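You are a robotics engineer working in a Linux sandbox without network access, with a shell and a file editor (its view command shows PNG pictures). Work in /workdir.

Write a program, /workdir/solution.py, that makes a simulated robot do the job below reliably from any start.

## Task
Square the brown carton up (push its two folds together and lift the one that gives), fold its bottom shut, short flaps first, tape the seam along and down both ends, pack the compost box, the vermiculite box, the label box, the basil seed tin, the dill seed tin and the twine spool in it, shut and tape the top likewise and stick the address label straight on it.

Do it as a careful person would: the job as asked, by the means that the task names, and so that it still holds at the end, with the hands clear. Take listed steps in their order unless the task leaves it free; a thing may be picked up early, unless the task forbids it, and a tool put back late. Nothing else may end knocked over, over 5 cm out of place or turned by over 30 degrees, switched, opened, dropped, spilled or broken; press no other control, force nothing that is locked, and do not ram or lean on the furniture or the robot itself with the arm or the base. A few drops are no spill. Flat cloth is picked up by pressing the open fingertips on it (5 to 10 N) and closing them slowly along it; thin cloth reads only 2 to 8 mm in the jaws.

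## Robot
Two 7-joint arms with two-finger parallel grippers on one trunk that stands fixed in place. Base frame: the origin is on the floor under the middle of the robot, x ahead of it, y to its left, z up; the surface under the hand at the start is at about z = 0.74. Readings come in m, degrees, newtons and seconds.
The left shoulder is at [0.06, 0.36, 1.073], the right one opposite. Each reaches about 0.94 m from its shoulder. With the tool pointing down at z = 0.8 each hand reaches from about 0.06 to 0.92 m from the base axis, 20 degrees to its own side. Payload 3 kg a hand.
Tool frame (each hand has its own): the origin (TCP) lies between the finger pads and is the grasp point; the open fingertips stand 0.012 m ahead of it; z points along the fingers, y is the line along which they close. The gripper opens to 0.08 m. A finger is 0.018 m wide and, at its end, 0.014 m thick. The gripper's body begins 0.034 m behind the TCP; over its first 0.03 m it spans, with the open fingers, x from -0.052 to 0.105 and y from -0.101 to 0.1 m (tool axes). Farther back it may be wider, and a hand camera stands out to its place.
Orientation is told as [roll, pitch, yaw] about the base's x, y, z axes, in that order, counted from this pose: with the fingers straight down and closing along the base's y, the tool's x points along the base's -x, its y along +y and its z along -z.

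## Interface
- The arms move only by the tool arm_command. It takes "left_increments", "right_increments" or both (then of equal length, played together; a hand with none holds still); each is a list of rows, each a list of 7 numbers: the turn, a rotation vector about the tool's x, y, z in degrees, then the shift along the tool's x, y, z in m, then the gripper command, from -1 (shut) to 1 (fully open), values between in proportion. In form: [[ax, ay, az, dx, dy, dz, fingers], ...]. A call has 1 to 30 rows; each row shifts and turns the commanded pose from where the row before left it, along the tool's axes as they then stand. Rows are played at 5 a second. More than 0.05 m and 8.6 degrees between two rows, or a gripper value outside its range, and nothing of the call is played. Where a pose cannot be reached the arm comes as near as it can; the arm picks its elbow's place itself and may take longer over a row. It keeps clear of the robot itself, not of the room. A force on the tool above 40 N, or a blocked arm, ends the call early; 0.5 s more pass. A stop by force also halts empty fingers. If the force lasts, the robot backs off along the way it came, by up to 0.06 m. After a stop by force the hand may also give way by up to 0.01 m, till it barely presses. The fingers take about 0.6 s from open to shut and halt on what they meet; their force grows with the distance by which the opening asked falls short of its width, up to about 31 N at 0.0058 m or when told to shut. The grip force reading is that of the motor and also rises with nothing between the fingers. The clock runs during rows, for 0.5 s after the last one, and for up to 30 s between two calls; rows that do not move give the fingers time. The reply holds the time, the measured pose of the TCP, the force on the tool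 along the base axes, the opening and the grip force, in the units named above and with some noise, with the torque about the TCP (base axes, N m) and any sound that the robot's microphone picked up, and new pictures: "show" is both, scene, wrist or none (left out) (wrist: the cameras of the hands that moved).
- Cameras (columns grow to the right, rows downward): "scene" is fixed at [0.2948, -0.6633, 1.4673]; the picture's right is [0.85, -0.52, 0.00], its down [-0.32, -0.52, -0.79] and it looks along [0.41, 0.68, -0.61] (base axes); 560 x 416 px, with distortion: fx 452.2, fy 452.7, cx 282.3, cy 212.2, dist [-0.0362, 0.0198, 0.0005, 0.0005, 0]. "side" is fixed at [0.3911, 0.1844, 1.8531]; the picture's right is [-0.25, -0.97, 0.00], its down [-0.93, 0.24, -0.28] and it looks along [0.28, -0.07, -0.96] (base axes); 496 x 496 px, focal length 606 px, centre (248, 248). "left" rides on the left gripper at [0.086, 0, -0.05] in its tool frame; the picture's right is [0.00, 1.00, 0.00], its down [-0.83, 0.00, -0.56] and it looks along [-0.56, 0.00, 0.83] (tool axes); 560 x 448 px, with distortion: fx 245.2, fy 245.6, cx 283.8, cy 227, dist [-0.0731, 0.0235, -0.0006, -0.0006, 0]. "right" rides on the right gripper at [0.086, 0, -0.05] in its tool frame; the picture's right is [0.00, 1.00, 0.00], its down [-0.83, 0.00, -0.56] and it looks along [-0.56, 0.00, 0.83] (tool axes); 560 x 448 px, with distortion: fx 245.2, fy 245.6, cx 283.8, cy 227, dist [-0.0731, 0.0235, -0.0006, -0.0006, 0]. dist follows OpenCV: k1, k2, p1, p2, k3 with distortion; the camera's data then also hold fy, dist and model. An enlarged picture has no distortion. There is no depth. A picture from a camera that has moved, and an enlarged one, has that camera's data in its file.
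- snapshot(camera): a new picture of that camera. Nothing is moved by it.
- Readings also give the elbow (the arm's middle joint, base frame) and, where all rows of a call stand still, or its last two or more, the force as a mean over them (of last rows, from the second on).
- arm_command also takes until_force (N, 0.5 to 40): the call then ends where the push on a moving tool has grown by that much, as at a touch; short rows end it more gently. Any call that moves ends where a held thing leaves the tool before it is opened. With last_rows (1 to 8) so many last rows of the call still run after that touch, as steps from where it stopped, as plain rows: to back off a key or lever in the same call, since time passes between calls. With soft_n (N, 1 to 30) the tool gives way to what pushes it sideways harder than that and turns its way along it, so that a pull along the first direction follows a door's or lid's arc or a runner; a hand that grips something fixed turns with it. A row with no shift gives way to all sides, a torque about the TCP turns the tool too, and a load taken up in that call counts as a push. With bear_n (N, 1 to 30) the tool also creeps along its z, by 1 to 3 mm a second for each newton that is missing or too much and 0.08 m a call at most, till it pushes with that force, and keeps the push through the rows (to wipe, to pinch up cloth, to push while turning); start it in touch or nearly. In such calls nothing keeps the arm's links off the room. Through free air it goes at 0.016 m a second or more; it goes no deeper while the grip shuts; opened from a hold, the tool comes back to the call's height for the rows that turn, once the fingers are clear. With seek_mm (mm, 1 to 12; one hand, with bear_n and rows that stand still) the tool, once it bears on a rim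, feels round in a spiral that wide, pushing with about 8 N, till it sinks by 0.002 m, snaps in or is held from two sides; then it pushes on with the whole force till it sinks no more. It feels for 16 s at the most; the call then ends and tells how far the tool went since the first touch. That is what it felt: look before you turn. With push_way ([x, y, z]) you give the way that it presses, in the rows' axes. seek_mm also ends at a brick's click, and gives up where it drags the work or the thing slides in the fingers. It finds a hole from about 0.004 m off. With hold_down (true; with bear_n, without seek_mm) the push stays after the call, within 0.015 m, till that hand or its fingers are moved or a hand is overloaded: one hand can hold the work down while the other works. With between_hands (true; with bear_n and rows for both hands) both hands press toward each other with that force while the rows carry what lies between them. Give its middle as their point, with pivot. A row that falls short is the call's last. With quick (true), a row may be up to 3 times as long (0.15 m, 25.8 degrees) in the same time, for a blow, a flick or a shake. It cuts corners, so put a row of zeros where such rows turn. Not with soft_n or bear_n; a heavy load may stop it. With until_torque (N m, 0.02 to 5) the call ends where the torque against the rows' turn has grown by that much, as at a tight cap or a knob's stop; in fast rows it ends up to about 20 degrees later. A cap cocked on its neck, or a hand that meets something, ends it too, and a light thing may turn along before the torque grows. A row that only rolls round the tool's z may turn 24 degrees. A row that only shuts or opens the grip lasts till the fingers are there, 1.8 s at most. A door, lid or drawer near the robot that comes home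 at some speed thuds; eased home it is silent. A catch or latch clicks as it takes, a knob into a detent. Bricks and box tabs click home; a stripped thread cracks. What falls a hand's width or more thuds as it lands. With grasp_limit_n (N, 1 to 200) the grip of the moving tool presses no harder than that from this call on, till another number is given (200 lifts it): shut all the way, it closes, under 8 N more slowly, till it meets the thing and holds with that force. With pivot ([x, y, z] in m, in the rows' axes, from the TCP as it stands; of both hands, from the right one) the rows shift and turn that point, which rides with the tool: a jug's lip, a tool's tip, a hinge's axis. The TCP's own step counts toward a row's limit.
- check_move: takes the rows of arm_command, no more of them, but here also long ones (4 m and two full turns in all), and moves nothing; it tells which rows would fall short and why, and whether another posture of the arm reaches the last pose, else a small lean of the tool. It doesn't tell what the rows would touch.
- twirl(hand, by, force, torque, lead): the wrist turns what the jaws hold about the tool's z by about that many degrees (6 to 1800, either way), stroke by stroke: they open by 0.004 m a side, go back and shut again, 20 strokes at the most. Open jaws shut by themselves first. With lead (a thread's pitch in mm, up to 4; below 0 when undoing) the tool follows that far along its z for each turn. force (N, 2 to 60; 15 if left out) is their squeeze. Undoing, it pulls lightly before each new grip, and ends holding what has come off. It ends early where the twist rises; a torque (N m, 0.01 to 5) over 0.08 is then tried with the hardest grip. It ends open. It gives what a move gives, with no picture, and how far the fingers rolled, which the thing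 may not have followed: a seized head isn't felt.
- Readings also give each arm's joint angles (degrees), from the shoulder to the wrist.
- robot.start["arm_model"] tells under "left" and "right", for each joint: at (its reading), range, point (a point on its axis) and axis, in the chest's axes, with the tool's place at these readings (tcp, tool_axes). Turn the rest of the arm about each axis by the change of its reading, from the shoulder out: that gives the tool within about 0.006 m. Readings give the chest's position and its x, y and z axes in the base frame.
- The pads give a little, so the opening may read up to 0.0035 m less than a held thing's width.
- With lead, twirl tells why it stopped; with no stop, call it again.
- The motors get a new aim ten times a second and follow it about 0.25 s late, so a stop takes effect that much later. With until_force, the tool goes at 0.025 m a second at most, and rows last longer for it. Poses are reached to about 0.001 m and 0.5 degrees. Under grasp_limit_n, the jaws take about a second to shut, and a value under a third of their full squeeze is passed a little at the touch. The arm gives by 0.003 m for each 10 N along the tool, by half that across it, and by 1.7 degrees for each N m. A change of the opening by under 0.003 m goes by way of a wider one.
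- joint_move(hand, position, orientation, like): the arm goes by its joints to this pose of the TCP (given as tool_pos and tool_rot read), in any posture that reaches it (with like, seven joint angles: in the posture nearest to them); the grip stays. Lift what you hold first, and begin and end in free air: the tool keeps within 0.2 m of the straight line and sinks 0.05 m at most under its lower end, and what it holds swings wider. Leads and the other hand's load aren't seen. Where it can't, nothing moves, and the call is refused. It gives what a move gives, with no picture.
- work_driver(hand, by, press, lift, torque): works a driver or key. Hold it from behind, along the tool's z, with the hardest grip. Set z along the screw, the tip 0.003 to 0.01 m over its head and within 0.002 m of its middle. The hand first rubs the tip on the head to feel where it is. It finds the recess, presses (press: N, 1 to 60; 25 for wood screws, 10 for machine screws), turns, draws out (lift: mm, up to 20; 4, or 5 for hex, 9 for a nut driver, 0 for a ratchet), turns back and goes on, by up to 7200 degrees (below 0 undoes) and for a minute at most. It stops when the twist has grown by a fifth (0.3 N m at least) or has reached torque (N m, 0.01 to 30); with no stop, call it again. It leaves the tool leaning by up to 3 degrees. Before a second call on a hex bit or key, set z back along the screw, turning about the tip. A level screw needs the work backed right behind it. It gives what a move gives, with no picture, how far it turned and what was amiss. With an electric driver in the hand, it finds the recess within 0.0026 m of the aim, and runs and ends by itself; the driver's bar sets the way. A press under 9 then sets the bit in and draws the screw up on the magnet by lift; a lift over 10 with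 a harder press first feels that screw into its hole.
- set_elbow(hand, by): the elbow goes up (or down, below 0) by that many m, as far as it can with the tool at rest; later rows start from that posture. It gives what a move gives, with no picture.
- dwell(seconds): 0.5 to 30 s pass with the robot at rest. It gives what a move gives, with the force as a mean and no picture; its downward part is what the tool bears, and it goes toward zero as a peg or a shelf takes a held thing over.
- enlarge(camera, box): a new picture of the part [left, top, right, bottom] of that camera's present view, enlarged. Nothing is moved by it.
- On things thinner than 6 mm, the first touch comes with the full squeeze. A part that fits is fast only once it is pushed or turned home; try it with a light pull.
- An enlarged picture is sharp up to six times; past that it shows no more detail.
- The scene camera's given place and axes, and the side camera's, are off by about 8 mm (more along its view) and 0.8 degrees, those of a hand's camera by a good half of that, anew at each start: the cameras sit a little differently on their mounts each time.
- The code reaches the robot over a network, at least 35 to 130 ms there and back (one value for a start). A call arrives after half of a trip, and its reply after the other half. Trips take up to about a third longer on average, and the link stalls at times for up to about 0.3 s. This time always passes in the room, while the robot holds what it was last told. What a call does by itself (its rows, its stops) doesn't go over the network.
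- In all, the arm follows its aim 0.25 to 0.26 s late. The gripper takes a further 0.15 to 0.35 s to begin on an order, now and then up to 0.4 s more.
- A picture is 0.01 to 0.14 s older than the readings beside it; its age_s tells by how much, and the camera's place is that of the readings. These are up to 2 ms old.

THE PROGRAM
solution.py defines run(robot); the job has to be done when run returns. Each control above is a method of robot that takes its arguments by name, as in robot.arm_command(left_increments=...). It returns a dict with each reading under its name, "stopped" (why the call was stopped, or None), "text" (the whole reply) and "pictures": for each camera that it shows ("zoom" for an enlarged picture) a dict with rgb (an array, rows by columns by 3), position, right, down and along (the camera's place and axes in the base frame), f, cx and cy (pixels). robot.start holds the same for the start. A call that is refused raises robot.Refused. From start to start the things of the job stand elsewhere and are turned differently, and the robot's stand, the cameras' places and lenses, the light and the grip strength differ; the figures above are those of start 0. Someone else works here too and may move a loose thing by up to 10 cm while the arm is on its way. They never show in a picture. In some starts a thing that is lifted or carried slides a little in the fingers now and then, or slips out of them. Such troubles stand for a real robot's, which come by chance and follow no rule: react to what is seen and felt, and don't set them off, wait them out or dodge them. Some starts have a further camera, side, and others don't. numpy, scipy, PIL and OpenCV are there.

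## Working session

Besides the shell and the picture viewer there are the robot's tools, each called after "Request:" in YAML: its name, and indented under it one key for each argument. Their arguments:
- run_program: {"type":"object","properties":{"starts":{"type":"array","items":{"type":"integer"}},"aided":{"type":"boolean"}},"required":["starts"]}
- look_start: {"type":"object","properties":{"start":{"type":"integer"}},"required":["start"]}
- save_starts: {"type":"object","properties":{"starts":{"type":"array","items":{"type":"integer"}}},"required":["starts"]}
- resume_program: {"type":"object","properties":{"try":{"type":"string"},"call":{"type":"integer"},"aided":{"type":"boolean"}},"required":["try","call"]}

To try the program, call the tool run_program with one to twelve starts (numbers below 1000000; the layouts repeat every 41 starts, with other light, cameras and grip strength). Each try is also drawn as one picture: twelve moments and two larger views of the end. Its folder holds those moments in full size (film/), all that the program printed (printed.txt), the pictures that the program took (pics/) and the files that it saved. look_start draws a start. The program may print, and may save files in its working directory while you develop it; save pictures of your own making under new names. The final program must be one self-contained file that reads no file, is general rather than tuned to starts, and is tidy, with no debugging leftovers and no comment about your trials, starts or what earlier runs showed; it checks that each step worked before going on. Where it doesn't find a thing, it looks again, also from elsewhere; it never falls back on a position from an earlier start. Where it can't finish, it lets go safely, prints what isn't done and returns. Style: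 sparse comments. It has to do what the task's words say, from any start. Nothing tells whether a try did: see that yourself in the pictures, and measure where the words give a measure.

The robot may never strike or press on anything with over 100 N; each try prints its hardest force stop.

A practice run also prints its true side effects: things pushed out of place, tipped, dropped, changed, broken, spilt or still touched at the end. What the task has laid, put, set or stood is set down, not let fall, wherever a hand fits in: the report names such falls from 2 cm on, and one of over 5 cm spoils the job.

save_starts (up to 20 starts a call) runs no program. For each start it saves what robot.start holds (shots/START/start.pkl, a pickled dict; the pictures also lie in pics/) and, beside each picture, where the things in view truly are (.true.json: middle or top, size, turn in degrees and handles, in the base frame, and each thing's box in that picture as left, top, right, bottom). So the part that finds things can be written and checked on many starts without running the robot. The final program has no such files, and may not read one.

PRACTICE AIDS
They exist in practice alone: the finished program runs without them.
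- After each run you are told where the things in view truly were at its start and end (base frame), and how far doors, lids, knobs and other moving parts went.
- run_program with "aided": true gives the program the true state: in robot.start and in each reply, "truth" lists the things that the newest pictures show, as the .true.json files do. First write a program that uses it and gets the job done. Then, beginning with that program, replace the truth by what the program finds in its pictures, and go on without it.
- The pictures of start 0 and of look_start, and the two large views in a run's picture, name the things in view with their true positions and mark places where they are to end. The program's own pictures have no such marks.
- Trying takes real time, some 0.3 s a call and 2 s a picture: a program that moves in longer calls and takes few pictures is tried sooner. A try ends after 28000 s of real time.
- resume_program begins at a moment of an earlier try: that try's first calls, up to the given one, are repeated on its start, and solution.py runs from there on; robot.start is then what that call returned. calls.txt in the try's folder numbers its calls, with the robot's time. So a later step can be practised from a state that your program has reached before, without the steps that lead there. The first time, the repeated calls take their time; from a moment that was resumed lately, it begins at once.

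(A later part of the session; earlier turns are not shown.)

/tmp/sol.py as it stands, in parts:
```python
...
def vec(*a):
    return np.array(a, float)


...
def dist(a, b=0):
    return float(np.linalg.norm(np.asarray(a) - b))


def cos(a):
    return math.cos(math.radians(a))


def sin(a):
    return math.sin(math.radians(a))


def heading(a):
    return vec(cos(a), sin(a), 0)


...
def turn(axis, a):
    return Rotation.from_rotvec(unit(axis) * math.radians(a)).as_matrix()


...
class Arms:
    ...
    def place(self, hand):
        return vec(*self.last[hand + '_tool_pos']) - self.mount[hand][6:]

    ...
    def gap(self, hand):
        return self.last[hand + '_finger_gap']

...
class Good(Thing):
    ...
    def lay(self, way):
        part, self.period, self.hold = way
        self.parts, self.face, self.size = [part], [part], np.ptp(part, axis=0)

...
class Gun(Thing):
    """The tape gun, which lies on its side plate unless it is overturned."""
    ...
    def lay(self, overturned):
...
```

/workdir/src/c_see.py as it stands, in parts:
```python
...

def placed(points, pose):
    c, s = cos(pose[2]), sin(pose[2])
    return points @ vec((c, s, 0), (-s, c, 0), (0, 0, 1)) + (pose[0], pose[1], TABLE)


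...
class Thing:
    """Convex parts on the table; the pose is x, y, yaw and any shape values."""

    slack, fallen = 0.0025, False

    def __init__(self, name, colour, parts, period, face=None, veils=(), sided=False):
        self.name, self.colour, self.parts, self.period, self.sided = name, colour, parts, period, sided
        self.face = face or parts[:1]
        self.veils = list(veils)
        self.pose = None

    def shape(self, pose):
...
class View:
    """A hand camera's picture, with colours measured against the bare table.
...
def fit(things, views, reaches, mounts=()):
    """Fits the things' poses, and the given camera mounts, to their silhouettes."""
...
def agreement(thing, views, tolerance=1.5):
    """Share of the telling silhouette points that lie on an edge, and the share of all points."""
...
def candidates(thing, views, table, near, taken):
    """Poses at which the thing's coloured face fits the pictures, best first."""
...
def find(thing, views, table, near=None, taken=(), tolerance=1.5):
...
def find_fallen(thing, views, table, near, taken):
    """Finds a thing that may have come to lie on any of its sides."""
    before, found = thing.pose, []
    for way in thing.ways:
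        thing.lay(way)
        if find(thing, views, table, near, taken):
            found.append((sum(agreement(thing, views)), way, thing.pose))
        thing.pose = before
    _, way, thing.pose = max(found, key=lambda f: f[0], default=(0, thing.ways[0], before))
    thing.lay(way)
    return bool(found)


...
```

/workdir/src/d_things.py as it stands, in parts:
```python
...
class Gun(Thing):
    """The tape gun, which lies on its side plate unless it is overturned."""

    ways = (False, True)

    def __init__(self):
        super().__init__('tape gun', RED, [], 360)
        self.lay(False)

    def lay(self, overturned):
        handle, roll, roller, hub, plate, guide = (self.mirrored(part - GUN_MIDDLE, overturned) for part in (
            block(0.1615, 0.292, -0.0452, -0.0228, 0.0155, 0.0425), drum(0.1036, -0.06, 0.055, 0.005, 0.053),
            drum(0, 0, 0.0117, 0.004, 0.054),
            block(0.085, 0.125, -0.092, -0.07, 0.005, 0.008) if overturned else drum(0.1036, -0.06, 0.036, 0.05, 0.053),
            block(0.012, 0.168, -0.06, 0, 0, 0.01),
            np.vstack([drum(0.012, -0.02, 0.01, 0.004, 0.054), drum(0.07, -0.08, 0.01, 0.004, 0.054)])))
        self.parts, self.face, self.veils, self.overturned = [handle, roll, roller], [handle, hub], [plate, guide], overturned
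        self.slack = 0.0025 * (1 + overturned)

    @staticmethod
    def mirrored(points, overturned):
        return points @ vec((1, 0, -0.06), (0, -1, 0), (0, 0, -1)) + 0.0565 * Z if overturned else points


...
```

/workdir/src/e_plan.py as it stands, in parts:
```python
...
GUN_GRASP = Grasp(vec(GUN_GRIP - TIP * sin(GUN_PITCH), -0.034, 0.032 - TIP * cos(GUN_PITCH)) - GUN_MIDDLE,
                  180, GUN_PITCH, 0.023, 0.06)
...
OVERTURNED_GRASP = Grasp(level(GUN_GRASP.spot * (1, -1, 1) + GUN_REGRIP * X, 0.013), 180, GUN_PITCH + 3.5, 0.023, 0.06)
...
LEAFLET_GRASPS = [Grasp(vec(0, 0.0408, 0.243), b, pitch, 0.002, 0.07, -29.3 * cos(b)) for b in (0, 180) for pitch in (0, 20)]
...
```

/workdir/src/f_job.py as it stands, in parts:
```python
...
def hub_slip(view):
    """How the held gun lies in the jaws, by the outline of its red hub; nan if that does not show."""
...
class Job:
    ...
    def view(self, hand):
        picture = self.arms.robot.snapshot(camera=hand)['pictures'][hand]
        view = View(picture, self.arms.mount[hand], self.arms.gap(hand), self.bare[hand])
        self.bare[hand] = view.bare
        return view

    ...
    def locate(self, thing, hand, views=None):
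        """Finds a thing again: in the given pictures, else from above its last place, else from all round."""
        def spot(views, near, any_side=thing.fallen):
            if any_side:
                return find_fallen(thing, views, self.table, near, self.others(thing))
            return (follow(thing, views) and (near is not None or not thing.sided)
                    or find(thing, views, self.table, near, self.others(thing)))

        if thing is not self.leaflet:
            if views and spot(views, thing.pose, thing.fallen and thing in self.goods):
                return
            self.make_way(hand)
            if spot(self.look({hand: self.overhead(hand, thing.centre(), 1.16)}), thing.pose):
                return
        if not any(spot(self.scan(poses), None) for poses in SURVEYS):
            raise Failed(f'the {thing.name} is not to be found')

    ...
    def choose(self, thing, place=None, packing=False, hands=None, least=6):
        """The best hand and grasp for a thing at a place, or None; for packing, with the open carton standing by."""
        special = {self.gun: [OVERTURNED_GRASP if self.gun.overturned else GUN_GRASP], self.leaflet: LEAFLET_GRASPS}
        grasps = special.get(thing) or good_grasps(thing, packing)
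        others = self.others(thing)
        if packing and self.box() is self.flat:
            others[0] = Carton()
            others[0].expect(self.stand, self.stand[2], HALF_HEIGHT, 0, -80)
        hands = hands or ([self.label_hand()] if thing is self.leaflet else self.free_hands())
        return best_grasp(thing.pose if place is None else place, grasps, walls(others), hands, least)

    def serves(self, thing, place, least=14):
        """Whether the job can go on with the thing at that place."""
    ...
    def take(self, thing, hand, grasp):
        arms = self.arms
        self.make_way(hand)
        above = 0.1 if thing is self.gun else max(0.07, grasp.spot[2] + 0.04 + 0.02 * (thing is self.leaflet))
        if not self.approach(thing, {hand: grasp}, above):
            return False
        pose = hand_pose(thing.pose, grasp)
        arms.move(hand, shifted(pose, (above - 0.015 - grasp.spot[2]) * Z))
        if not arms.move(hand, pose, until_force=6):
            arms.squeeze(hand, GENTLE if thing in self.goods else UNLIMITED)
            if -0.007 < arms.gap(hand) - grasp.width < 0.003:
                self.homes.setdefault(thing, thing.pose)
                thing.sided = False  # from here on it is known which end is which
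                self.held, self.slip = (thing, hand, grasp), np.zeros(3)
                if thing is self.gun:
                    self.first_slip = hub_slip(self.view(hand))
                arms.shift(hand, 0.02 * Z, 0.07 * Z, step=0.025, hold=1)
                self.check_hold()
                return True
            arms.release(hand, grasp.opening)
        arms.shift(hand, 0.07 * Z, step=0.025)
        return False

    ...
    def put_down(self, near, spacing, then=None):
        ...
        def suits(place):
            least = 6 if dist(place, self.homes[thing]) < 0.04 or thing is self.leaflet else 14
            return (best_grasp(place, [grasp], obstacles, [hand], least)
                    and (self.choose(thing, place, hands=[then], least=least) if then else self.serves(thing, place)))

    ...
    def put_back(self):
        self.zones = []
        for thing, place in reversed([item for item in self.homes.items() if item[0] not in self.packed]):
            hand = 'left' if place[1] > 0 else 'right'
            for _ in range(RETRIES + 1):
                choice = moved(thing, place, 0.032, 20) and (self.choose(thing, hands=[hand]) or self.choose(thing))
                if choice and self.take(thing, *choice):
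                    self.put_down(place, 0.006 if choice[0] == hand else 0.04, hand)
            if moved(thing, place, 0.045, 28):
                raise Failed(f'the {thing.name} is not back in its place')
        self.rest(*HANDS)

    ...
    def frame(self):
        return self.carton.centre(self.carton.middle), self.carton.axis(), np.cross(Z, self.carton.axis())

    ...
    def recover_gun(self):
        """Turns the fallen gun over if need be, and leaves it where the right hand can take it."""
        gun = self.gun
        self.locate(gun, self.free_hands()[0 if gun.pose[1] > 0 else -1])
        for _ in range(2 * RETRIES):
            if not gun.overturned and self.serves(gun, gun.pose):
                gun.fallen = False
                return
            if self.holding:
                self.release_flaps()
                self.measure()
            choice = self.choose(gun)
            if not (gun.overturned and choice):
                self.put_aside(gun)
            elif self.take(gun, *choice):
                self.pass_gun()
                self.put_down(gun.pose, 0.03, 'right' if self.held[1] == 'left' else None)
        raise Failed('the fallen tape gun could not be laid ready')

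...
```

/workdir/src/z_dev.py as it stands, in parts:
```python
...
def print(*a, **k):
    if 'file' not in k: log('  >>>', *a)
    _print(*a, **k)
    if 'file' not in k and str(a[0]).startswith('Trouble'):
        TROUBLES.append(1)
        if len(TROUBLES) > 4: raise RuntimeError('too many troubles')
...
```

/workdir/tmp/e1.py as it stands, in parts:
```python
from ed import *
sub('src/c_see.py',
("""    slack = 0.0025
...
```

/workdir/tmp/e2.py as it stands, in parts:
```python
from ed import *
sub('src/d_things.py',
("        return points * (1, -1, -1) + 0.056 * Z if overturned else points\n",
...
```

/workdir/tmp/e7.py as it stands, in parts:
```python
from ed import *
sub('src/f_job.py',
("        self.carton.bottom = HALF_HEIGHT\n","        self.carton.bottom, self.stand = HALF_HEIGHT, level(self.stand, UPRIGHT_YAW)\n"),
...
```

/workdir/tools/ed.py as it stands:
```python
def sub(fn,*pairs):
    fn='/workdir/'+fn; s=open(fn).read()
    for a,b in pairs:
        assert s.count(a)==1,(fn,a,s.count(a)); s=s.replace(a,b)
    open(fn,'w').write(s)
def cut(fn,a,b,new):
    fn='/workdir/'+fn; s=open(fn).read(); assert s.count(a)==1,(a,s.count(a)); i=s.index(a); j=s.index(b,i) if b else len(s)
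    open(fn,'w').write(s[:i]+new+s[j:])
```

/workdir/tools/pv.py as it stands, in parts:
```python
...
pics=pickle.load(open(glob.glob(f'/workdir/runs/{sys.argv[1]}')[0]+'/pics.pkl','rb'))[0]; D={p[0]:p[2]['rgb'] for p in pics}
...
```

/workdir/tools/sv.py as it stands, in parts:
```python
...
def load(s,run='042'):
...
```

```bash
cd /workdir && cat src/e_plan.py src/a_geom.py
```

```text
# ---------------------------------------------------------------- finding room

# Where both arms work well on the standing carton, and the table space that they need there and for squaring.
STANDS = [vec(x, y, -55) for x, y in ((0.46, -0.035), (0.452, -0.03), (0.445, -0.025))]
UPRIGHT_YAW = -58  # folding the top flaps turns the carton back by a few degrees
STAND_ZONE = vec((-0.21, -0.19, 0), (0.285, -0.19, 0), (0.285, 0.1, 0), (0.23, 0.16, 0), (-0.21, 0.16, 0))
SQUARE_ZONE = vec(*[(x, k * y, 0) for x, y in ((-0.335, 0.04), (-0.25, 0.128), (0.22, 0.128), (0.3, 0.04)) for k in (1, -1)])
PEEL_ZONE = block(-0.225, -0.125, -0.032, 0.032, 0, 0)
ARMS_ZONE = block(0, 0.76, -0.8, 0.8, 0, 0)

Grasp = namedtuple('Grasp', 'spot bearing pitch width opening cant', defaults=[0])
GUN_GRIP, GUN_PITCH = 0.18, 25
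GUN_AXES = vec((-cos(GUN_PITCH), 0, -sin(GUN_PITCH)), (0, -1, 0), (-sin(GUN_PITCH), 0, cos(GUN_PITCH)))
GUN_GRASP = Grasp(vec(GUN_GRIP - TIP * sin(GUN_PITCH), -0.034, 0.032 - TIP * cos(GUN_PITCH)) - GUN_MIDDLE,
                  180, GUN_PITCH, 0.023, 0.06)
GUN_REGRIP = 0.045
OVERTURNED_GRASP = Grasp(level(GUN_GRASP.spot * (1, -1, 1) + GUN_REGRIP * X, 0.013), 180, GUN_PITCH + 3.5, 0.023, 0.06)
GUN_HUB = vec(0.1036, -0.06, 0.053) - GUN_MIDDLE
LEAFLET_GRASPS = [Grasp(vec(0, 0.0408, 0.243), b, pitch, 0.002, 0.07, -29.3 * cos(b)) for b in (0, 180) for pitch in (0, 20)]


def facing(d):
    """Gives each hand the one of the two opposite directions that lies on its side."""
    d = d if d[1] + 0.3 * d[0] > 0 else -d
    return {'left': d, 'right': -d}


def apart(a, b):
    """The gap between two convex polygons, below zero if they overlap."""
    return -min(depths(a, b).max(0).min(), depths(b, a).max(0).min())


def hand_points(gap):
    fingers = [(x, k * (gap / 2 + y * thick), z) for x in (-0.009, 0, 0.009) for k in (1, -1) for y in (0, 1)
               for z, thick in ((TIP, 0.014), (0, 0.018), (-0.011, 0.022), (-0.022, 0.026))]
    body = [(k * x, y, z) for y in np.linspace(-0.102, 0.102, 15) for k in (1, -1)
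            for x, z in ((0.02, -0.034), (0.03, -0.06), (0.03, -0.105))]
    camera = [(x, y, z) for y in (-0.016, 0, 0.016) for x, z in
              ((-0.052, -0.042), (-0.052, -0.078), (0.05, -0.05), (0.075, -0.04), (0.097, -0.048), (0.109, -0.067))]
    wrist = [(r * cos(a), r * sin(a), z) for a in range(0, 360, 30) for r, z in ((0.06, -0.13), (0.08, -0.19), (0.11, -0.23))]
    return np.array(fingers + body + camera + wrist)


def walls(things, place=None):
    return [ConvexHull(placed(body, t.pose if place is None else place)).equations for t in things for body in t.bodies()]


def room(pose, obstacles):
    points = pose[0] + hand_points(pose[2]) @ pose[1].T
    gaps = [(points @ planes[:, :3].T + planes[:, 3]).max(1).min() for planes in obstacles]
    return min(gaps + [4 * (points[:, 2].min() - TABLE)])


def hand_pose(place, grasp):
    d = heading(place[2] + grasp.bearing)
    R = turn(d, grasp.cant) @ frame(-Z * cos(grasp.pitch) + d * sin(grasp.pitch), d)
    return placed(grasp.spot, place) - TIP * R[:, 2], R, grasp.opening


def good_grasps(good, packing):
    """For packing, a box is taken aslant near one end, so that it reaches down to the carton's floor."""
    length, width, height = good.size
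    ways = [(b, width) for b in (range(0, 360, 30) if good.period == 0 else (0, 180))]
    if not packing and good.period and length < 0.072:
        ways += [(90, length), (270, length)]
    holds = [good.hold] if packing else [(0, pitch, min(0.02, height - 0.009)) for pitch in (0, 14, 28)]
    return [Grasp((height - depth) * Z - back * heading(b), b, pitch, w, min(OPEN, w + slack))
            for b, w in ways for back, pitch, depth in holds for slack in (0.022, 0.013)]


def touches_on(spot, gap):
    return [Grasp(spot, b, pitch, gap, gap) for b in range(0, 360, 30) for pitch in (0, 14, 28)]


def best_grasp(place, grasps, obstacles, hands=HANDS, least=6):
    best = (-np.inf, None)
    for grasp in grasps:
        pose = hand_pose(place, grasp)
        free = min(room(pose, obstacles), room(shifted(pose, 0.06 * Z), obstacles))
        for hand in hands if free > 0.004 else ():
            (q, margin), (_, above) = (natural(hand, pose[0] + up * Z, pose[1]) for up in (0, 0.07))
            if min(margin, above) > least and twisted(q[None])[0] < 45 / least:
                score = (min(margin, above, 24) / 12 + min(free, 0.016) / 0.008 + 20 * (grasp.opening - grasp.width)
                         - grasp.pitch / 50 - abs(q[6] + 60) / 300 - abs(q[4]) / 100
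                         - 2 * dist(pose[0][:2], SHOULDER[hand][:2]))
                best = max(best, (score, (hand, grasp)), key=lambda b: b[0])
    return best[1]


def flat_touches(start, goal):
    """Where the fingertips lie on the flat carton to slide it: about its middle, in reach and clear of the other arm."""
    left = 0 if facing(heading(goal[2]))['left'] @ heading(goal[2]) > 0 else 180
    for off in (0, 0.025, -0.025, 0.045, -0.045):
        spots = {(h, b): 0.12 * heading(b) + vec(off, 0.055 * SIDE[h] * cos(start[2]) ** 5, 0.0115)
                 for h, b in zip(HANDS, (left, 180 - left))}
        reach = {h: dist(placed(spot, start)[:2], SHOULDER[h][:2]) for (h, _), spot in spots.items()}
        if max(reach.values()) < 0.775:
            break
    return {h: Grasp(spot, b, -10 * (0.42 < reach[h] < 0.62), 0.06, 0.06) for (h, b), spot in spots.items()}


def moved(thing, pose, shift=0.012, spin=8):
    return dist(thing.pose[:2], pose[:2]) > shift or thing.period > 0 and abs(wrap(thing.pose[2] - pose[2])) > spin


def drag_path(start, goal, lag):
    spin = wrap(goal[2] - start[2])
    return [vec(*(start[:2] + (goal[:2] - start[:2]) * t), start[2] + spin * t ** lag) for t in np.linspace(0, 1, 13)]


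def plan_work(flat, loose, stuck, fixed, table):
    """Picks the places for squaring and for standing the carton that have the fewest things in the way."""
    loose, stuck, fixed = ([t.footprint() for t in things] for things in (loose, stuck, fixed))

    def stuck_in(zones):
        return sum(min(apart(zone, shape) for zone in zones) < 0.015 for shape in stuck)

    def cost(zones):
        gaps = [min(apart(zone, shape) for zone in zones) for shape in fixed + loose]
        return (sum(300 * max(0, 0.015 - gap) for gap in gaps[:len(fixed)])
                + sum(gap < 0.015 for gap in gaps[len(fixed):]))

    stand = next((s for s in STANDS if min(apart(ground(STAND_ZONE, s), f) for f in fixed) > 0.01), STANDS[-1])
    outline, plans = flat.parts[1], []
    for x, y, yaw, flip, lag in itertools.product((0.43, 0.47, 0.52), (-0.07, -0.02, 0.03), (-60, -75, -90), (0, 180), (0.6, 1, 2)):
        goal = vec(x, y, yaw + flip)
        spin = abs(wrap(goal[2] - flat.pose[2]))
        left_end = facing(heading(goal[2]))['left'] @ turn(Z, goal[2] - flat.pose[2])
        if spin < 105 and left_end[1] > -0.1 and depth_in(table, flat.footprint(goal)).min() > 0:
            path = drag_path(flat.pose, goal, lag)
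            swept, needed = [ground(outline, p) for p in path[2::2]], [ground(SQUARE_ZONE, goal), ground(STAND_ZONE, stand)]
            cramp = sum(max(0, 0.4 - dist((goal + 0.2 * d - SHOULDER[h])[:2])) for h, d in facing(heading(yaw)).items())
            effort = spin / 200 + dist(goal[:2], stand[:2]) * 3 + abs(lag - 1) / 20 + 200 * cramp
            plans.append((cost(swept + needed) + 5 * stuck_in(swept) + effort, goal, lag, swept, needed))
    if not plans:
        raise Failed('there is no room to square the carton')
    return (stand, *min(plans, key=lambda p: p[0])[1:])
"""Squares, folds, tapes, packs and labels the brown carton."""
import contextlib
import itertools
import math
import re
from collections import namedtuple

import cv2
import numpy as np
from scipy.ndimage import map_coordinates
from scipy.optimize import least_squares
from scipy.spatial import ConvexHull
from scipy.spatial.transform import Rotation

X, Y, Z = np.eye(3)
HANDS = ('left', 'right')
SIDE = {'left': 1, 'right': -1}
OTHER = {'left': 'right', 'right': 'left'}
TABLE = 0.74


class Failed(Exception):
    pass


def vec(*a):
    return np.array(a, float)


def unit(v):
    v = np.asarray(v, float)
    return v / (np.linalg.norm(v, axis=-1, keepdims=True) + 1e-12)


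def dist(a, b=0):
    return float(np.linalg.norm(np.asarray(a) - b))


def cos(a):
    return math.cos(math.radians(a))


def sin(a):
    return math.sin(math.radians(a))


def heading(a):
    return vec(cos(a), sin(a), 0)


def bearing(v):
    return math.degrees(math.atan2(v[1], v[0]))


def wrap(a, period=360):
    return (a + period / 2) % period - period / 2


def level(p, z):
    return vec(p[0], p[1], z)


def turn(axis, a):
    return Rotation.from_rotvec(unit(axis) * math.radians(a)).as_matrix()


def angle_about(a, b, axis):
    return np.degrees(np.arctan2((np.cross(a, b) * axis).sum(-1), (a * b).sum(-1)))


def frame(z, x):
    z = unit(z)
    x = unit(x - z * (x @ z))
    return np.column_stack([x, np.cross(z, x), z])
```

```bash
cd /workdir && cat tmp/g1.py; echo ------; cat tmp/exp_flip.py; echo ------; cat src/z_dev.py; echo -----; cat tools/pv.py
```

```text
import glob,pickle,numpy as np,time
exec(''.join(open(f).read() for f in sorted(glob.glob('/workdir/src/[a-y]_*.py'))))
np.set_printoptions(precision=4,suppress=True,linewidth=170)
pics,fits,mount=pickle.load(open('runs/057_start142/pics.pkl','rb')); lay,table=pickle.load(open('runs/057_start142/layout.pkl','rb'))
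D={p[0]:p for p in pics}
print([x for x in D[130][3] if 'gun' in x['name']])
def V(n): p=D[n]; return View(p[2],mount[p[1]],p[4],None)
for ns,near in (([130],vec(.695,.168,270)),([132,133,135,136,138,139,141,142,144,145],None),([117],vec(.73,.46,270)),([3,4,6,7,9,10,12,13,15,16],None)):
    g=Gun(); g.pose=vec(.695,.168,270); t=time.time()
    vs=[V(n) for n in ns if n in D]
    ok=find_fallen(g,vs,table,near,[]); print(ns,ok,g.overturned,g.pose,agreement(g,vs),time.time()-t, 'handle', placed(g.parts[0].mean(0),g.pose))
------
def experiment(job):
    pics, fits, mount = pickle.load(open('/workdir/runs/057_start142/pics.pkl', 'rb'))
    things = {t.name: t for t in [job.flat, job.gun, job.label, job.leaflet] + job.goods}
    first = {n: t.pose for n, t in things.items()}
    for n, _, name, ok, pose, _ in fits:
        if ok and 35 < n < 123: things[name].pose = pose
    job.homes = {t: first[n] for n, t in things.items() if t is job.gun or t is not job.flat and moved(t, first[n], .03, 400)}
    job.leaflet.sided = False
    job.stand = STANDS[0]; job.zones = [ground(SQUARE_ZONE, job.flat.pose), ground(STAND_ZONE, job.stand)]
    job.arms.opening = {'left': SHUT, 'right': .06}
    for h in HANDS: job.arms.resync(h)
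    job.held = (job.gun, 'left', GUN_GRASP)
    job.let_go()
    job.recover_gun()
    print('gun', job.gun.pose, job.gun.overturned)
------


# ==== development harness (not part of the final program)
import pickle, traceback, time as _time, os
_log = open('log.txt', 'w')
def log(*a):
    print(*[np.round(x, 4).tolist() if isinstance(x, np.ndarray) else round(float(x), 4) if isinstance(x, float) else x for x in a], file=_log, flush=True)
class Spy:
    def __init__(s, r, n): s.r = r; s.n = n; s.start = r.start; s.Refused = r.Refused; s.T = {}; s.note(r.start); s.pics = []; s.last = r.start
    def note(s, out):
        for x in out.get('truth') or []: s.T[x['name']] = dict(x, n=s.n)
    def __getattr__(s, k):
        def call(**kw):
            fr = [f for f in traceback.extract_stack()[:-1] if f.filename == __file__ or f.filename.endswith('solution.py')]
            where = '>'.join(f'{f.name}:{f.lineno}' for f in fr if f.name not in ('run', 'call', 'go', 'move', 'shift', 'fly', 'view', 'look', '<listcomp>', 'wrapped'))[-70:]
            try: out = getattr(s.r, k)(**kw)
            except s.r.Refused as e:
                log('   REFUSED', where, k, str(e)[:160]); raise
            s.n += 1; s.note(out)
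            extra = [x for x in out['text'].split('\n') if not any(x.startswith(p) for p in ('t:', 'left_', 'right_', 'stops so far', 'chest', 'right joints', 'left joints'))]
            if k == 'snapshot':
                s.pics.append((s.n, kw['camera'], out['pictures'][kw['camera']], out.get('truth'), s.last.get(kw['camera'] + '_finger_gap')))
                log(s.n, where, 'PIC', kw['camera']); return out
            s.last = out
            hs = [h for h in HANDS if h + '_increments' in kw or kw.get('hand') == h] or HANDS
            log(s.n, out['t'], where, *[f"|{h[0]} {np.round(out[h + '_tool_pos'], 3).tolist()} F{out[h + '_contact_force']} g{out[h + '_finger_gap']:.3f} q{np.round(out[h + '_joint angles']).astype(int).tolist()}".replace(', ', ',') for h in hs], *(['\n      !', str(extra)[:260]] if extra else []))
            return out
        return call
def true_pose(th, T):
    n = {'flat carton': 'brown carton', 'tape gun': 'red tape gun', 'carton': 'brown carton'}.get(th.name, th.name)
    if n not in T or th.pose is None: return ''
    x = T[n]; c = np.array(x['centre'][:2]); y = x['yaw']
    if th.name == 'flat carton': c = c + .075 * heading(y)[:2]
    if th.name == 'carton' and th.middle != HALF_WIDTH:
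        w = heading(y + 90)[:2]; c = c + .07675 * w * np.sign((th.pose[:2] - c) @ w)
    if n == 'red tape gun': y += 180
    if n == 'address label': y += 90
    fl = ' '.join(sorted(''.join(w[0] for w in k.split()[2:]) + f"={v['now']:.0f}" for k, v in T.items() if 'now' in v and th.name == 'carton' and v['n'] >= x['n'] - 1))
    return f"err(mm,deg) {np.round((th.pose[:2] - c) * 1e3, 1).tolist()} {wrap(th.pose[2] - y, 180):.1f} tilt {x.get('tilt')} age {SPY.n - x['n']} {fl}"
def _wrap(fn):
    def wrapped(thing, views, *a, **k):
        ok = fn(thing, views, *a, **k)
        log('   ', fn.__name__, thing.name, ok, thing.pose if thing.pose is not None else None, np.array(agreement(thing, views)).round(2) if thing.pose is not None else '', true_pose(thing, SPY.T))
        SPY.fits.append((SPY.n, len(views), thing.name, ok, thing.pose, getattr(thing, 'middle', None)))
        return ok
    return wrapped
follow, find = _wrap(follow), _wrap(find)
_hub = hub_slip
def hub_slip(view):
    out = _hub(view); log('    hub', out.round(1), {k: v for k, v in SPY.T.get('red tape gun', {}).items() if k in ('tilt', 'yaw')}); return out
_shows = Job.tape_contrast
def _ts(job):
    ok = _shows(job); log('    tape shows', round(float(ok), 2)); return ok
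Job.tape_contrast = _ts
_col = coloured
def coloured(*a):
    out = _col(*a); log('    coloured', out); return out
_print = print
def print(*a, **k):
    if 'file' not in k: log('  >>>', *a)
    _print(*a, **k)
    if 'file' not in k and str(a[0]).startswith('Trouble'):
        TROUBLES.append(1)
        if len(TROUBLES) > 4: raise RuntimeError('too many troubles')
TROUBLES = []
def run(robot):
    global SPY
    k0, state = 0, None
    if RESUME:
        n0, k0, state = pickle.load(open(RESUME, 'rb'))
    SPY = Spy(robot, n0 if RESUME else 0); SPY.__dict__['fits'] = []
    SPY.start.setdefault('arm_model', None)
    job = Job(SPY)
    if state:
        arms = state.pop('arms'); job.arms.__dict__.update(arms)
        for t in [job.flat, job.gun, job.label, job.leaflet, job.carton] + job.goods: t.__dict__.update(state['things'][t.name])
        job.__dict__.update(state['job']); job.packed = [g for g in job.goods if g.name in state['packed']]
        job.homes = {t: state['homes'][t.name] for t in [job.gun, job.label, job.leaflet] + job.goods if t.name in state['homes']}
    try:
        for k, (name, step) in enumerate(job.steps()):
            if k < k0: continue
            things = [job.flat, job.gun, job.label, job.leaflet, job.carton] + job.goods
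            pickle.dump((SPY.n, k, dict(arms={a: v for a, v in job.arms.__dict__.items() if a not in ('robot', 'last')},
                things={t.name: {a: v for a, v in t.__dict__.items() if a in ('pose', 'middle', 'bottom', 'face', 'size', 'parts', 'hold', 'period', 'fallen', 'sided', 'overturned', 'veils', 'slack')} for t in things}, packed=[g.name for g in job.packed], homes={t.name: p for t, p in job.homes.items()},
                job={a: v for a, v in job.__dict__.items() if a not in ('arms', 'flat', 'gun', 'label', 'leaflet', 'carton', 'goods', 'packed', 'homes', 'views')})), open(f'state{k}.pkl', 'wb'))
            if k > LAST: break
            log('=====', k, name, 'call', SPY.n); t0 = _time.process_time()
            job.attempt(step) if hasattr(job, 'attempt') else step()
            log('      cpu', round(_time.process_time() - t0, 1))
            if k == 0: pickle.dump(({t.name: t.pose for t in job.others()}, job.table), open('layout.pkl', 'wb'))
            if k == 0: log('   mounts', *[m * 1e3 for m in job.arms.mount.values()], *[f'\n      {t.name} {np.round(t.pose, 3).tolist()} {true_pose(t, SPY.T)}' for t in job.others()])
    except Exception as e:
        log('FAILED', traceback.format_exc()[-700:]); print('FAILED', name, repr(e))
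        try:
            for h in HANDS: SPY.snapshot(camera=h)
        except Exception: pass
    pickle.dump((SPY.pics, SPY.fits, job.arms.mount), open('pics.pkl', 'wb'))
-----
"""pv.py RUN cols scale n.. : program pictures by call number (n or n:x0,y0,x1,y1)"""
import sys,pickle,glob,cv2,numpy as np
pics=pickle.load(open(glob.glob(f'/workdir/runs/{sys.argv[1]}')[0]+'/pics.pkl','rb'))[0]; D={p[0]:p[2]['rgb'] for p in pics}
if len(sys.argv)==2: print([(p[0],p[1][0]) for p in pics]); sys.exit()
cols,sc=int(sys.argv[2]),float(sys.argv[3]); ims=[]
for a in sys.argv[4:]:
    n,*b=a.split(':'); im=D[int(n)]
    if b: x0,y0,x1,y1=map(int,b[0].split(',')); im=im[y0:y1,x0:x1]
    im=cv2.resize(im,None,fx=sc,fy=sc,interpolation=cv2.INTER_CUBIC if sc>1 else cv2.INTER_AREA); cv2.putText(im,n,(4,16),0,.5,(255,255,0),1); ims.append(im)
H,W=max(i.shape[0] for i in ims),max(i.shape[1] for i in ims); S=np.zeros((H*-(-len(ims)//cols),W*cols,3),np.uint8)
for k,i in enumerate(ims): S[k//cols*H:k//cols*H+i.shape[0],k%cols*W:k%cols*W+i.shape[1]]=i
cv2.imwrite('/workdir/tmp/a.png',S[...,::-1])
```

```bash
cd /workdir && python3 tools/pv.py 059_start211 3 0.8 136 138 140 142 144 146 148 150 152 2>&1 | tail -3; python3 - <<'E'
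import pickle
p=pickle.load(open('runs/059_start211/pics.pkl','rb'))
print(type(p), len(p))
try:
    print([ (k) for k in p][-14:] if isinstance(p,dict) else [x[0] for x in p][-14:])
except Exception as e: print(e)
E
```

```text
<class 'tuple'> 3
0
```

```bash
cd /workdir && PYTHONPATH=tools python3 - <<'E'
from ed import *
sub('src/c_see.py',('''def placed(points, pose):
    c, s = cos(pose[2]), sin(pose[2])
''','''def leans(pose):
    """The pose of a thing that lies tilted against another goes on after the yaw with roll, pitch and lift (mm)."""
    return len(pose) == 6


def placed(points, pose):
    if leans(pose):
        points = points @ (turn(Y, pose[4]) @ turn(X, pose[3])).T + pose[5] / 1000 * Z
    c, s = cos(pose[2]), sin(pose[2])
'''))
E
cat > tmp/g2.py <<'E'
import glob,pickle,numpy as np,time,sys
exec(''.join(open(f).read() for f in sorted(glob.glob('/workdir/src/[a-y]_*.py'))))
np.set_printoptions(precision=3,suppress=True,linewidth=170)
pics,fits,mount=pickle.load(open('runs/059_start211/pics.pkl','rb')); lay,table=pickle.load(open('runs/059_start211/layout.pkl','rb'))
D={p[0]:p for p in pics}
print([(n,D[n][1][0]) for n in D if n>120], lay['address label'])
def V(n): p=D[n]; return View(p[2],mount[p[1]],p[4],None)
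for ns in ([136],[138,140,142,144,146],[148,150,152,154]):
    vs=[V(n) for n in ns if n in D]
    g=Gun()
    for way in g.ways:
        g.lay(way)
        for pose in candidates(g,vs,table,None,()):
            t=time.time(); res=[]
            for roll,pitch in itertools.product((-25,25),(-12,12)):
                g.pose=vec(*pose,roll,pitch,25)
                fit([g],vs,(20,14,10,6,4))
                res.append((sum(agreement(g,vs)),np.array(agreement(g,vs)),g.pose,roll,pitch))
            b=max(res,key=lambda r:r[0]); print(ns,way,pose,'->',*b[1:],np.array([r[0] for r in res]),round(time.time()-t,1))
E
python3 tmp/g2.py
```

```text
[(136, 'r'), (138, 'r'), (140, 'r'), (142, 'r'), (144, 'r'), (146, 'r'), (148, 'r'), (150, 'r'), (152, 'r'), (154, 'r'), (160, 'r'), (162, 'r'), (164, 'r'), (166, 'r'), (168, 'r'), (170, 'r'), (172, 'r'), (174, 'r'), (176, 'r'), (178, 'r'), (183, 'r'), (185, 'r'), (187, 'r'), (189, 'r'), (191, 'r'), (193, 'r'), (195, 'r'), (197, 'r'), (199, 'r'), (201, 'r'), (208, 'r'), (210, 'r'), (212, 'r'), (214, 'r'), (216, 'r'), (218, 'r'), (220, 'r'), (222, 'r'), (224, 'r'), (226, 'r'), (227, 'l'), (228, 'r')] [  0.773  -0.247 335.074]
[136] False [  0.72   -0.384 290.   ] -> [0.898 0.688] [  0.742  -0.356 295.211  46.568  13.437  12.686] -25 12 [1.02  1.585 1.585 1.065] 0.2
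[136] False [  0.692  -0.364 300.   ] -> [0.896 0.683] [  0.742  -0.356 295.348  46.881  13.435  12.598] 25 12 [0.84  0.83  1.371 1.578] 0.2
[136] False [ 0.704 -0.324 60.   ] -> [0.2   0.129] [ 0.704 -0.33  56.93  19.84  15.607 24.847] 25 12 [0.152 0.194 0.185 0.329] 0.2
[136] True [  0.752  -0.408 150.   ] -> [0.727 0.571] [  0.776  -0.402 157.408 -36.18   -0.641  40.252] -25 -12 [1.299 1.299 0.857 0.26 ] 0.2
[136] True [  0.768  -0.436 140.   ] -> [0.667 0.524] [  0.785  -0.409 157.25  -35.95    2.823  28.672] -25 12 [1.168 1.19  1.113 1.178] 0.2
[136] True [  0.724  -0.344 300.   ] -> [0.762 0.39 ] [  0.751  -0.373 300.661   5.949  21.305  33.557] -25 12 [0.439 1.152 0.746 0.739] 0.2
[138, 140, 142, 144, 146] False [  0.72   -0.372 290.   ] -> [0.953 0.767] [  0.734  -0.349 296.263  50.123  17.492  34.009] 25 -12 [0.697 0.692 1.721 1.721] 1.2
[138, 140, 142, 144, 146] False [  0.692  -0.356 300.   ] -> [0.953 0.767] [  0.734  -0.349 296.263  50.128  17.503  34.033] 25 12 [0.722 0.713 1.715 1.721] 1.2
[138, 140, 142, 144, 146] False [  0.736  -0.4   290.   ] -> [0.953 0.767] [  0.734  -0.349 296.269  50.16   17.499  33.996] 25 -12 [0.665 0.75  1.721 1.721] 1.1
[138, 140, 142, 144, 146] True [  0.752  -0.348 290.   ] -> [0.507 0.266] [  0.729  -0.353 289.867 -57.152  12.053  26.114] -25 -12 [0.773 0.651 0.691 0.74 ] 1.1
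[138, 140, 142, 144, 146] True [  0.78   -0.528 110.   ] -> [0.629 0.491] [  0.77   -0.521 113.401  50.618 -20.268   8.37 ] 25 -12 [0.904 0.941 1.119 1.109] 1.1
[138, 140, 142, 144, 146] True [  0.792  -0.56  110.   ] -> [0.62  0.512] [  0.778  -0.537 113.319  51.187 -19.11    4.743] 25 -12 [0.747 0.875 1.132 1.067] 1.1
[148, 150, 152, 154] False [  0.72   -0.372 290.   ] -> [0.954 0.715] [  0.734  -0.349 296.138  49.951  17.107  33.049] 25 -12 [0.696 0.679 1.669 1.669] 0.9
[148, 150, 152, 154] False [  0.692  -0.356 300.   ] -> [0.954 0.715] [  0.734  -0.349 296.158  49.96   17.137  33.099] 25 -12 [0.719 0.759 1.669 1.669] 0.9
[148, 150, 152, 154] False [  0.74   -0.412 120.   ] -> [0.358 0.128] [  0.718  -0.423 113.555  75.161  -5.217  23.264] 25 -12 [0.441 0.359 0.486 0.396] 0.9
[148, 150, 152, 154] True [  0.78   -0.528 110.   ] -> [0.559 0.352] [  0.778  -0.534 113.738  42.643 -20.843  -1.729] 25 12 [0.554 0.557 0.687 0.911] 0.9
[148, 150, 152, 154] True [  0.752  -0.344 290.   ] -> [0.552 0.279] [  0.765  -0.343 283.244 -13.089  14.313  32.628] -25 12 [0.509 0.831 0.584 0.613] 0.9
[148, 150, 152, 154] True [  0.772  -0.44  140.   ] -> [0.349 0.242] [  0.775  -0.434 158.511  22.374 -16.483  16.065] 25 -12 [0.509 0.568 0.591 0.565] 0.9
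```

View /workdir/tmp/a.png

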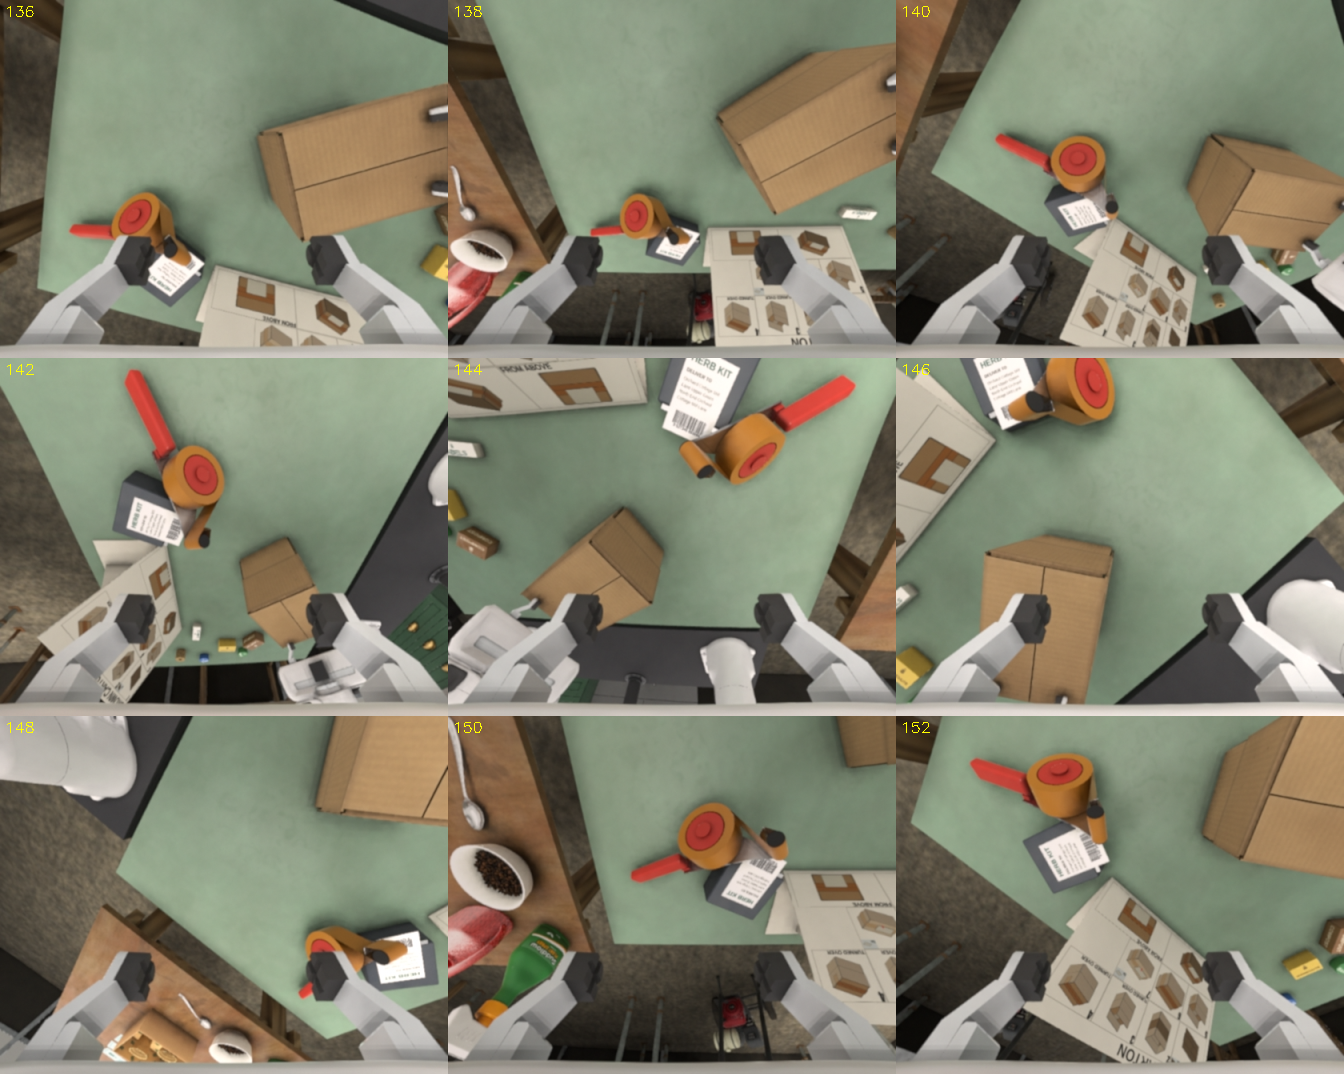

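```bash
cd /workdir && PYTHONPATH=tools python3 - <<'E'
from ed import *
sub('src/c_see.py',('''def leans(pose):
    """The pose of a thing that lies tilted against another goes on after the yaw with roll, pitch and lift (mm)."""
    return len(pose) == 6


def placed(points, pose):
    if leans(pose):
        points = points @ (turn(Y, pose[4]) @ turn(X, pose[3])).T + pose[5] / 1000 * Z
''','''def propped(pose):
    """The pose of a thing that lies tilted against another goes on after the yaw with roll, pitch and lift (mm)."""
    return len(pose) == 6


def tipping(pose):
    return turn(Y, pose[4]) @ turn(X, pose[3]) if propped(pose) else np.eye(3)


def placed(points, pose):
    if propped(pose):
        points = points @ tipping(pose).T + pose[5] / 1000 * Z
'''),
('''    before, found = thing.pose, []
    for way in thing.ways:
        thing.lay(way)
        if find(thing, views, table, near, taken):
            found.append((sum(agreement(thing, views)), way, thing.pose))
        thing.pose = before
    _, way, thing.pose = max(found, key=lambda f: f[0], default=(0, thing.ways[0], before))
    thing.lay(way)
    return bool(found)
''','''    before, found = thing.pose[:3], []
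    for way in thing.ways:
        thing.lay(way)
        thing.pose = before
        if find(thing, views, table, near, taken):
            found.append((sum(agreement(thing, views)), way, thing.pose))
        for pose in candidates(thing, views, table, near, ()) if thing.may_lean and len(views) > 2 else ():
            for roll, pitch in itertools.product((-30, 30), (-12, 12)):
                thing.pose = vec(*pose, roll, pitch, 25)
                fit([thing], views, (20, 14, 10, 6, 4))
                sure, share = agreement(thing, views)
                if sure > 0.8 and share > 0.4 and dist(thing.pose[3:5]) > 10:
                    found.append((sure + share - 0.1, way, thing.pose))
    _, way, thing.pose = max(found, key=lambda f: f[0], default=(0, thing.ways[0], before))
    thing.lay(way)
    return bool(found)
'''),
('slack, fallen = 0.0025, False','slack, fallen, may_lean = 0.0025, False, False'))
sub('src/d_things.py',('    ways = (False, True)\n','    ways, may_lean = (False, True), True\n'))
sub('src/e_plan.py',('''    d = heading(place[2] + grasp.bearing)
    R = turn(d, grasp.cant) @ frame(-Z * cos(grasp.pitch) + d * sin(grasp.pitch), d)
''','''    d = heading(grasp.bearing)
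    R = turn(Z, place[2]) @ tipping(place) @ turn(d, grasp.cant) @ frame(-Z * cos(grasp.pitch) + d * sin(grasp.pitch), d)
'''),
('''def touches_on(''','''def gun_grasps(gun):
    """Where the gun is propped up, the hand may be less tilted than it: the jaws then turn the handle straight."""
    grasp = OVERTURNED_GRASP if gun.overturned else GUN_GRASP
    return [grasp._replace(cant=cant) for cant in (range(-30, 31, 5) if propped(gun.pose) else (0,))]


def touches_on('''),
('''- grasp.pitch / 50 - abs(q[6] + 60) / 300''','''- grasp.pitch / 50 - abs(grasp.cant) / 8 - abs(q[6] + 60) / 300'''))
sub('src/f_job.py',
('''        special = {self.gun: [OVERTURNED_GRASP if self.gun.overturned else GUN_GRASP], self.leaflet: LEAFLET_GRASPS}
''','''        special = {self.gun: gun_grasps(self.gun), self.leaflet: LEAFLET_GRASPS}
'''),
('''        if thing is not self.leaflet:
            if views and spot(''','''        if views and propped(thing.pose) and agreement(thing, views, 5)[0] > 0.6:
            return
        if thing is not self.leaflet:
            if views and spot('''),
('''            if -0.007 < arms.gap(hand) - grasp.width < 0.003:
                self.homes.setdefault(thing, thing.pose)
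                thing.sided = False  # from here on it is known which end is which
                self.held, self.slip = (thing, hand, grasp), np.zeros(3)
                if thing is self.gun:
                    self.first_slip = hub_slip(self.view(hand))
''','''            askew = propped(thing.pose) * 0.012
            if -0.007 < arms.gap(hand) - grasp.width < 0.003 + askew:
                self.homes.setdefault(thing, thing.pose)
                thing.sided = False  # from here on it is known which end is which
                if thing is self.gun:
                    grasp = grasp._replace(cant=grasp.cant * (arms.gap(hand) > grasp.width + 0.003))
                    thing.pose, self.first_slip = thing.pose[:3], np.zeros(3) if askew else hub_slip(self.view(hand))
                self.held, self.slip = (thing, hand, grasp), np.zeros(3)
'''),
('''            if not gun.overturned and self.serves(gun, gun.pose):
                gun.fallen = False
                return
            if self.holding:
''','''            if not gun.overturned and not propped(gun.pose) and self.serves(gun, gun.pose):
                gun.fallen = False
                return
            if self.holding and (gun.overturned or not self.choose(gun)):
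'''),
('''and (self.choose(thing, hands=[hand]) or self.choose(thing))
''','''and (
                    self.choose(thing, hands=[hand]) or self.choose(thing) or self.choose(thing, least=2))
'''),
('''least = 6 if dist(place, self.homes[thing]) < 0.04 or thing is self.leaflet else 14''',
 '''least = 6 if dist(place, self.homes[thing]) < 0.04 else 8 if thing is self.leaflet else 14'''),
)
E
grep -n "choice = moved" -A3 src/f_job.py; cat tmp/mflip.py; cat tools/exp.py; grep -n "=====" runs/059_start211/log.txt; grep -n "^12[0-9] \|^13[0-6] " runs/059_start211/log.txt | cut -c1-220
```

```text
406:                choice = moved(thing, place, 0.032, 20) and (
407-                    self.choose(thing, hands=[hand]) or self.choose(thing) or self.choose(thing, least=2))
408-                if choice and self.take(thing, *choice):
409-                    self.put_down(place, 0.006 if choice[0] == hand else 0.04, hand)
import sys; sys.argv=['x']
__name__='m'; exec(open('/workdir/tools/mock.py').read()); FAST=True
exec(open('/workdir/tmp/exp_flip.py').read())
lay=pickle.load(open('/workdir/runs/057_start142/layout.pkl','rb'))
import itertools as it
for P in [(0.7809,0.2853,287.8),(.6,.3,0)]:
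    m=Mock(lay,True); job=m.job=Job(m); job.table=lay[1]; t0=time.time()
    for t in [job.flat, job.gun, job.label, job.leaflet] + job.goods: t.pose=lay[0][t.name].copy()
    find=follow=lambda *a,**k:True; hub_slip=lambda v:np.zeros(3); S=[0]
    def find_fallen(t,*a):
        if not S[0]: t.lay(True); t.pose=vec(*P); S[0]=1
        return True
    _ac=m.arm_command
    def ac(_ac=_ac,m=m,**kw):
        if 'pass_gun' in [f.f_code.co_name for f in m.site()] and 'grasp_limit_n' in kw:
            for h in HANDS:
                if kw.get(h+'_increments',[[0]])[0][-1]==-1: m.held[h]='tape gun'
        if 'pass_gun' in [f.f_code.co_name for f in m.site()]: kw.pop('until_force',None)
        return _ac(**kw)
    m.arm_command=ac; m.g['left']=0; m.p['left']=m.p['left']
    try: experiment(job); print(P,'done',m.n,round(m.t),round(time.time()-t0))
    except Failed as e: print(P,'FAILED',e,[f'{f.name}:{f.lineno}' for f in traceback.extract_tb(e.__traceback__)][1:])
    for k,v in m.notes.items(): print('    ',v[2],*k,round(v[0],3))
    draw(job,int(P[2]))
"""exp.py FILE [RUN STEP]: solution.py = src + dev spy + FILE (defines experiment(job))"""
import sys,glob
src=''.join(open(f).read() for f in sorted(glob.glob('/workdir/src/[a-y]_*.py')))
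res=glob.glob(f'/workdir/runs/{sys.argv[2]}')[0]+f'/state{sys.argv[3]}.pkl' if len(sys.argv)>2 else None
src+=open('/workdir/src/z_dev.py').read()+f'LAST=12\nRESUME={res!r}\n'+open(sys.argv[1]).read()+'\nJob.steps=lambda job:[("experiment",lambda:None)]*'+(sys.argv[3] if res else '0')+'+[("experiment",lambda:experiment(job))]\nJob.attempt=lambda job,step:step()\n'
compile(src,'solution.py','exec'); open('/workdir/solution.py','w').write(src)
1:===== 0 find the things call 0
43:===== 1 square the carton call 19
107:===== 2 stand it on end call 67
126:===== 3 shut and tape its bottom call 83
169:120 235.6 attempt:2109><lambda>:2019>seal:1796>tape:1829>rest:1208>travel:434 |r [0.608,-0.359,1.082] F[-0.3,-0.9,-4.8] g0.022 q[4,0,-4,117,0,64,-90]
170:121 236.9 attempt:2109><lambda>:2019>seal:1796>tape:1830 |r [0.742,-0.36,1.082] F[0.0,-0.1,-4.3] g0.022 q[3,24,-3,84,1,73,-91]
171:122 239.8 ttempt:2109><lambda>:2019>seal:1796>tape:1837>steer:394>joint_move:440 |r [0.726,-0.347,1.086] F[0.2,0.2,-3.2] g0.022 q[-42,26,51,93,-19,66,-73]
172:123 241.9 ttempt:2109><lambda>:2019>seal:1796>tape:1837>steer:394>joint_move:440 |r [0.667,-0.29,1.111] F[0.7,-0.1,-3.9] g0.022 q[-84,34,96,122,-33,37,-37]
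173:124 244.0 ttempt:2109><lambda>:2019>seal:1796>tape:1837>steer:394>joint_move:440 |r [0.607,-0.234,1.137] F[0.1,-0.1,-4.2] g0.022 q[-93,46,102,138,-70,13,16]
174:125 246.0 ttempt:2109><lambda>:2019>seal:1796>tape:1837>steer:394>joint_move:440 |r [0.57,-0.192,1.128] F[-0.6,-0.8,-4.2] g0.022 q[-88,58,101,139,-117,16,65]
175:126 247.5 ttempt:2109><lambda>:2019>seal:1796>tape:1837>steer:394>joint_move:440 |r [0.57,-0.192,1.129] F[-0.4,-0.1,0.3] g0.000 q[-90,48,101,137,-124,7,78] 
178:127 248.3 attempt:2104>let_go:2086 |r [0.57,-0.192,1.129] F[-0.2,0.1,0.1] g0.000 q[-90,48,101,137,-124,7,78]
179:128 250.2 attempt:2104>let_go:2090 |r [0.57,-0.192,1.228] F[0.4,0.0,0.4] g0.000 q[-129,16,133,125,-112,-23,92]
180:129 252.4 attempt:2104>let_go:2097>look_for_dropped:2028>release:349>grip:343 |r [0.569,-0.192,1.229] F[0.0,-0.7,-0.8] g0.080 q[-129,16,133,125,-112,-23,91]
181:130 253.3 attempt:2104>let_go:2097>look_for_dropped:2028>release:350 |r [0.569,-0.192,1.229] F[0.0,-0.4,0.6] g0.080 q[-129,16,133,125,-112,-23,91]
182:131 254.4 >look_for_dropped:2032>locate:1284>travel:434>steer:394>joint_move:440 |r [0.57,-0.193,1.229] F[-0.3,-0.2,-0.2] g0.080 q[-133,15,136,126,-109,-24,89]
183:132 256.3 >look_for_dropped:2032>locate:1284>travel:434>steer:394>joint_move:440 |r [0.57,-0.193,1.228] F[0.4,-0.4,0.9] g0.080 q[-96,51,114,138,-86,13,45]
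184:133 258.1 >look_for_dropped:2032>locate:1284>travel:434>steer:394>joint_move:440 |r [0.553,-0.197,1.162] F[0.6,0.4,0.5] g0.080 q[-89,50,118,131,-45,55,23]
185:134 260.2 >look_for_dropped:2032>locate:1284>travel:434>steer:394>joint_move:440 |r [0.534,-0.203,1.084] F[-0.2,0.3,1.1] g0.080 q[-52,14,75,109,-11,89,10]
186:135 261.5 >look_for_dropped:2032>locate:1284>travel:434>steer:394>joint_move:440 |r [0.534,-0.204,1.083] F[0.5,0.2,0.4] g0.080 q[-38,7,58,109,-5,88,4]
187:136 attempt:2104>let_go:2097>look_for_dropped:2032>locate:1284 PIC right
```

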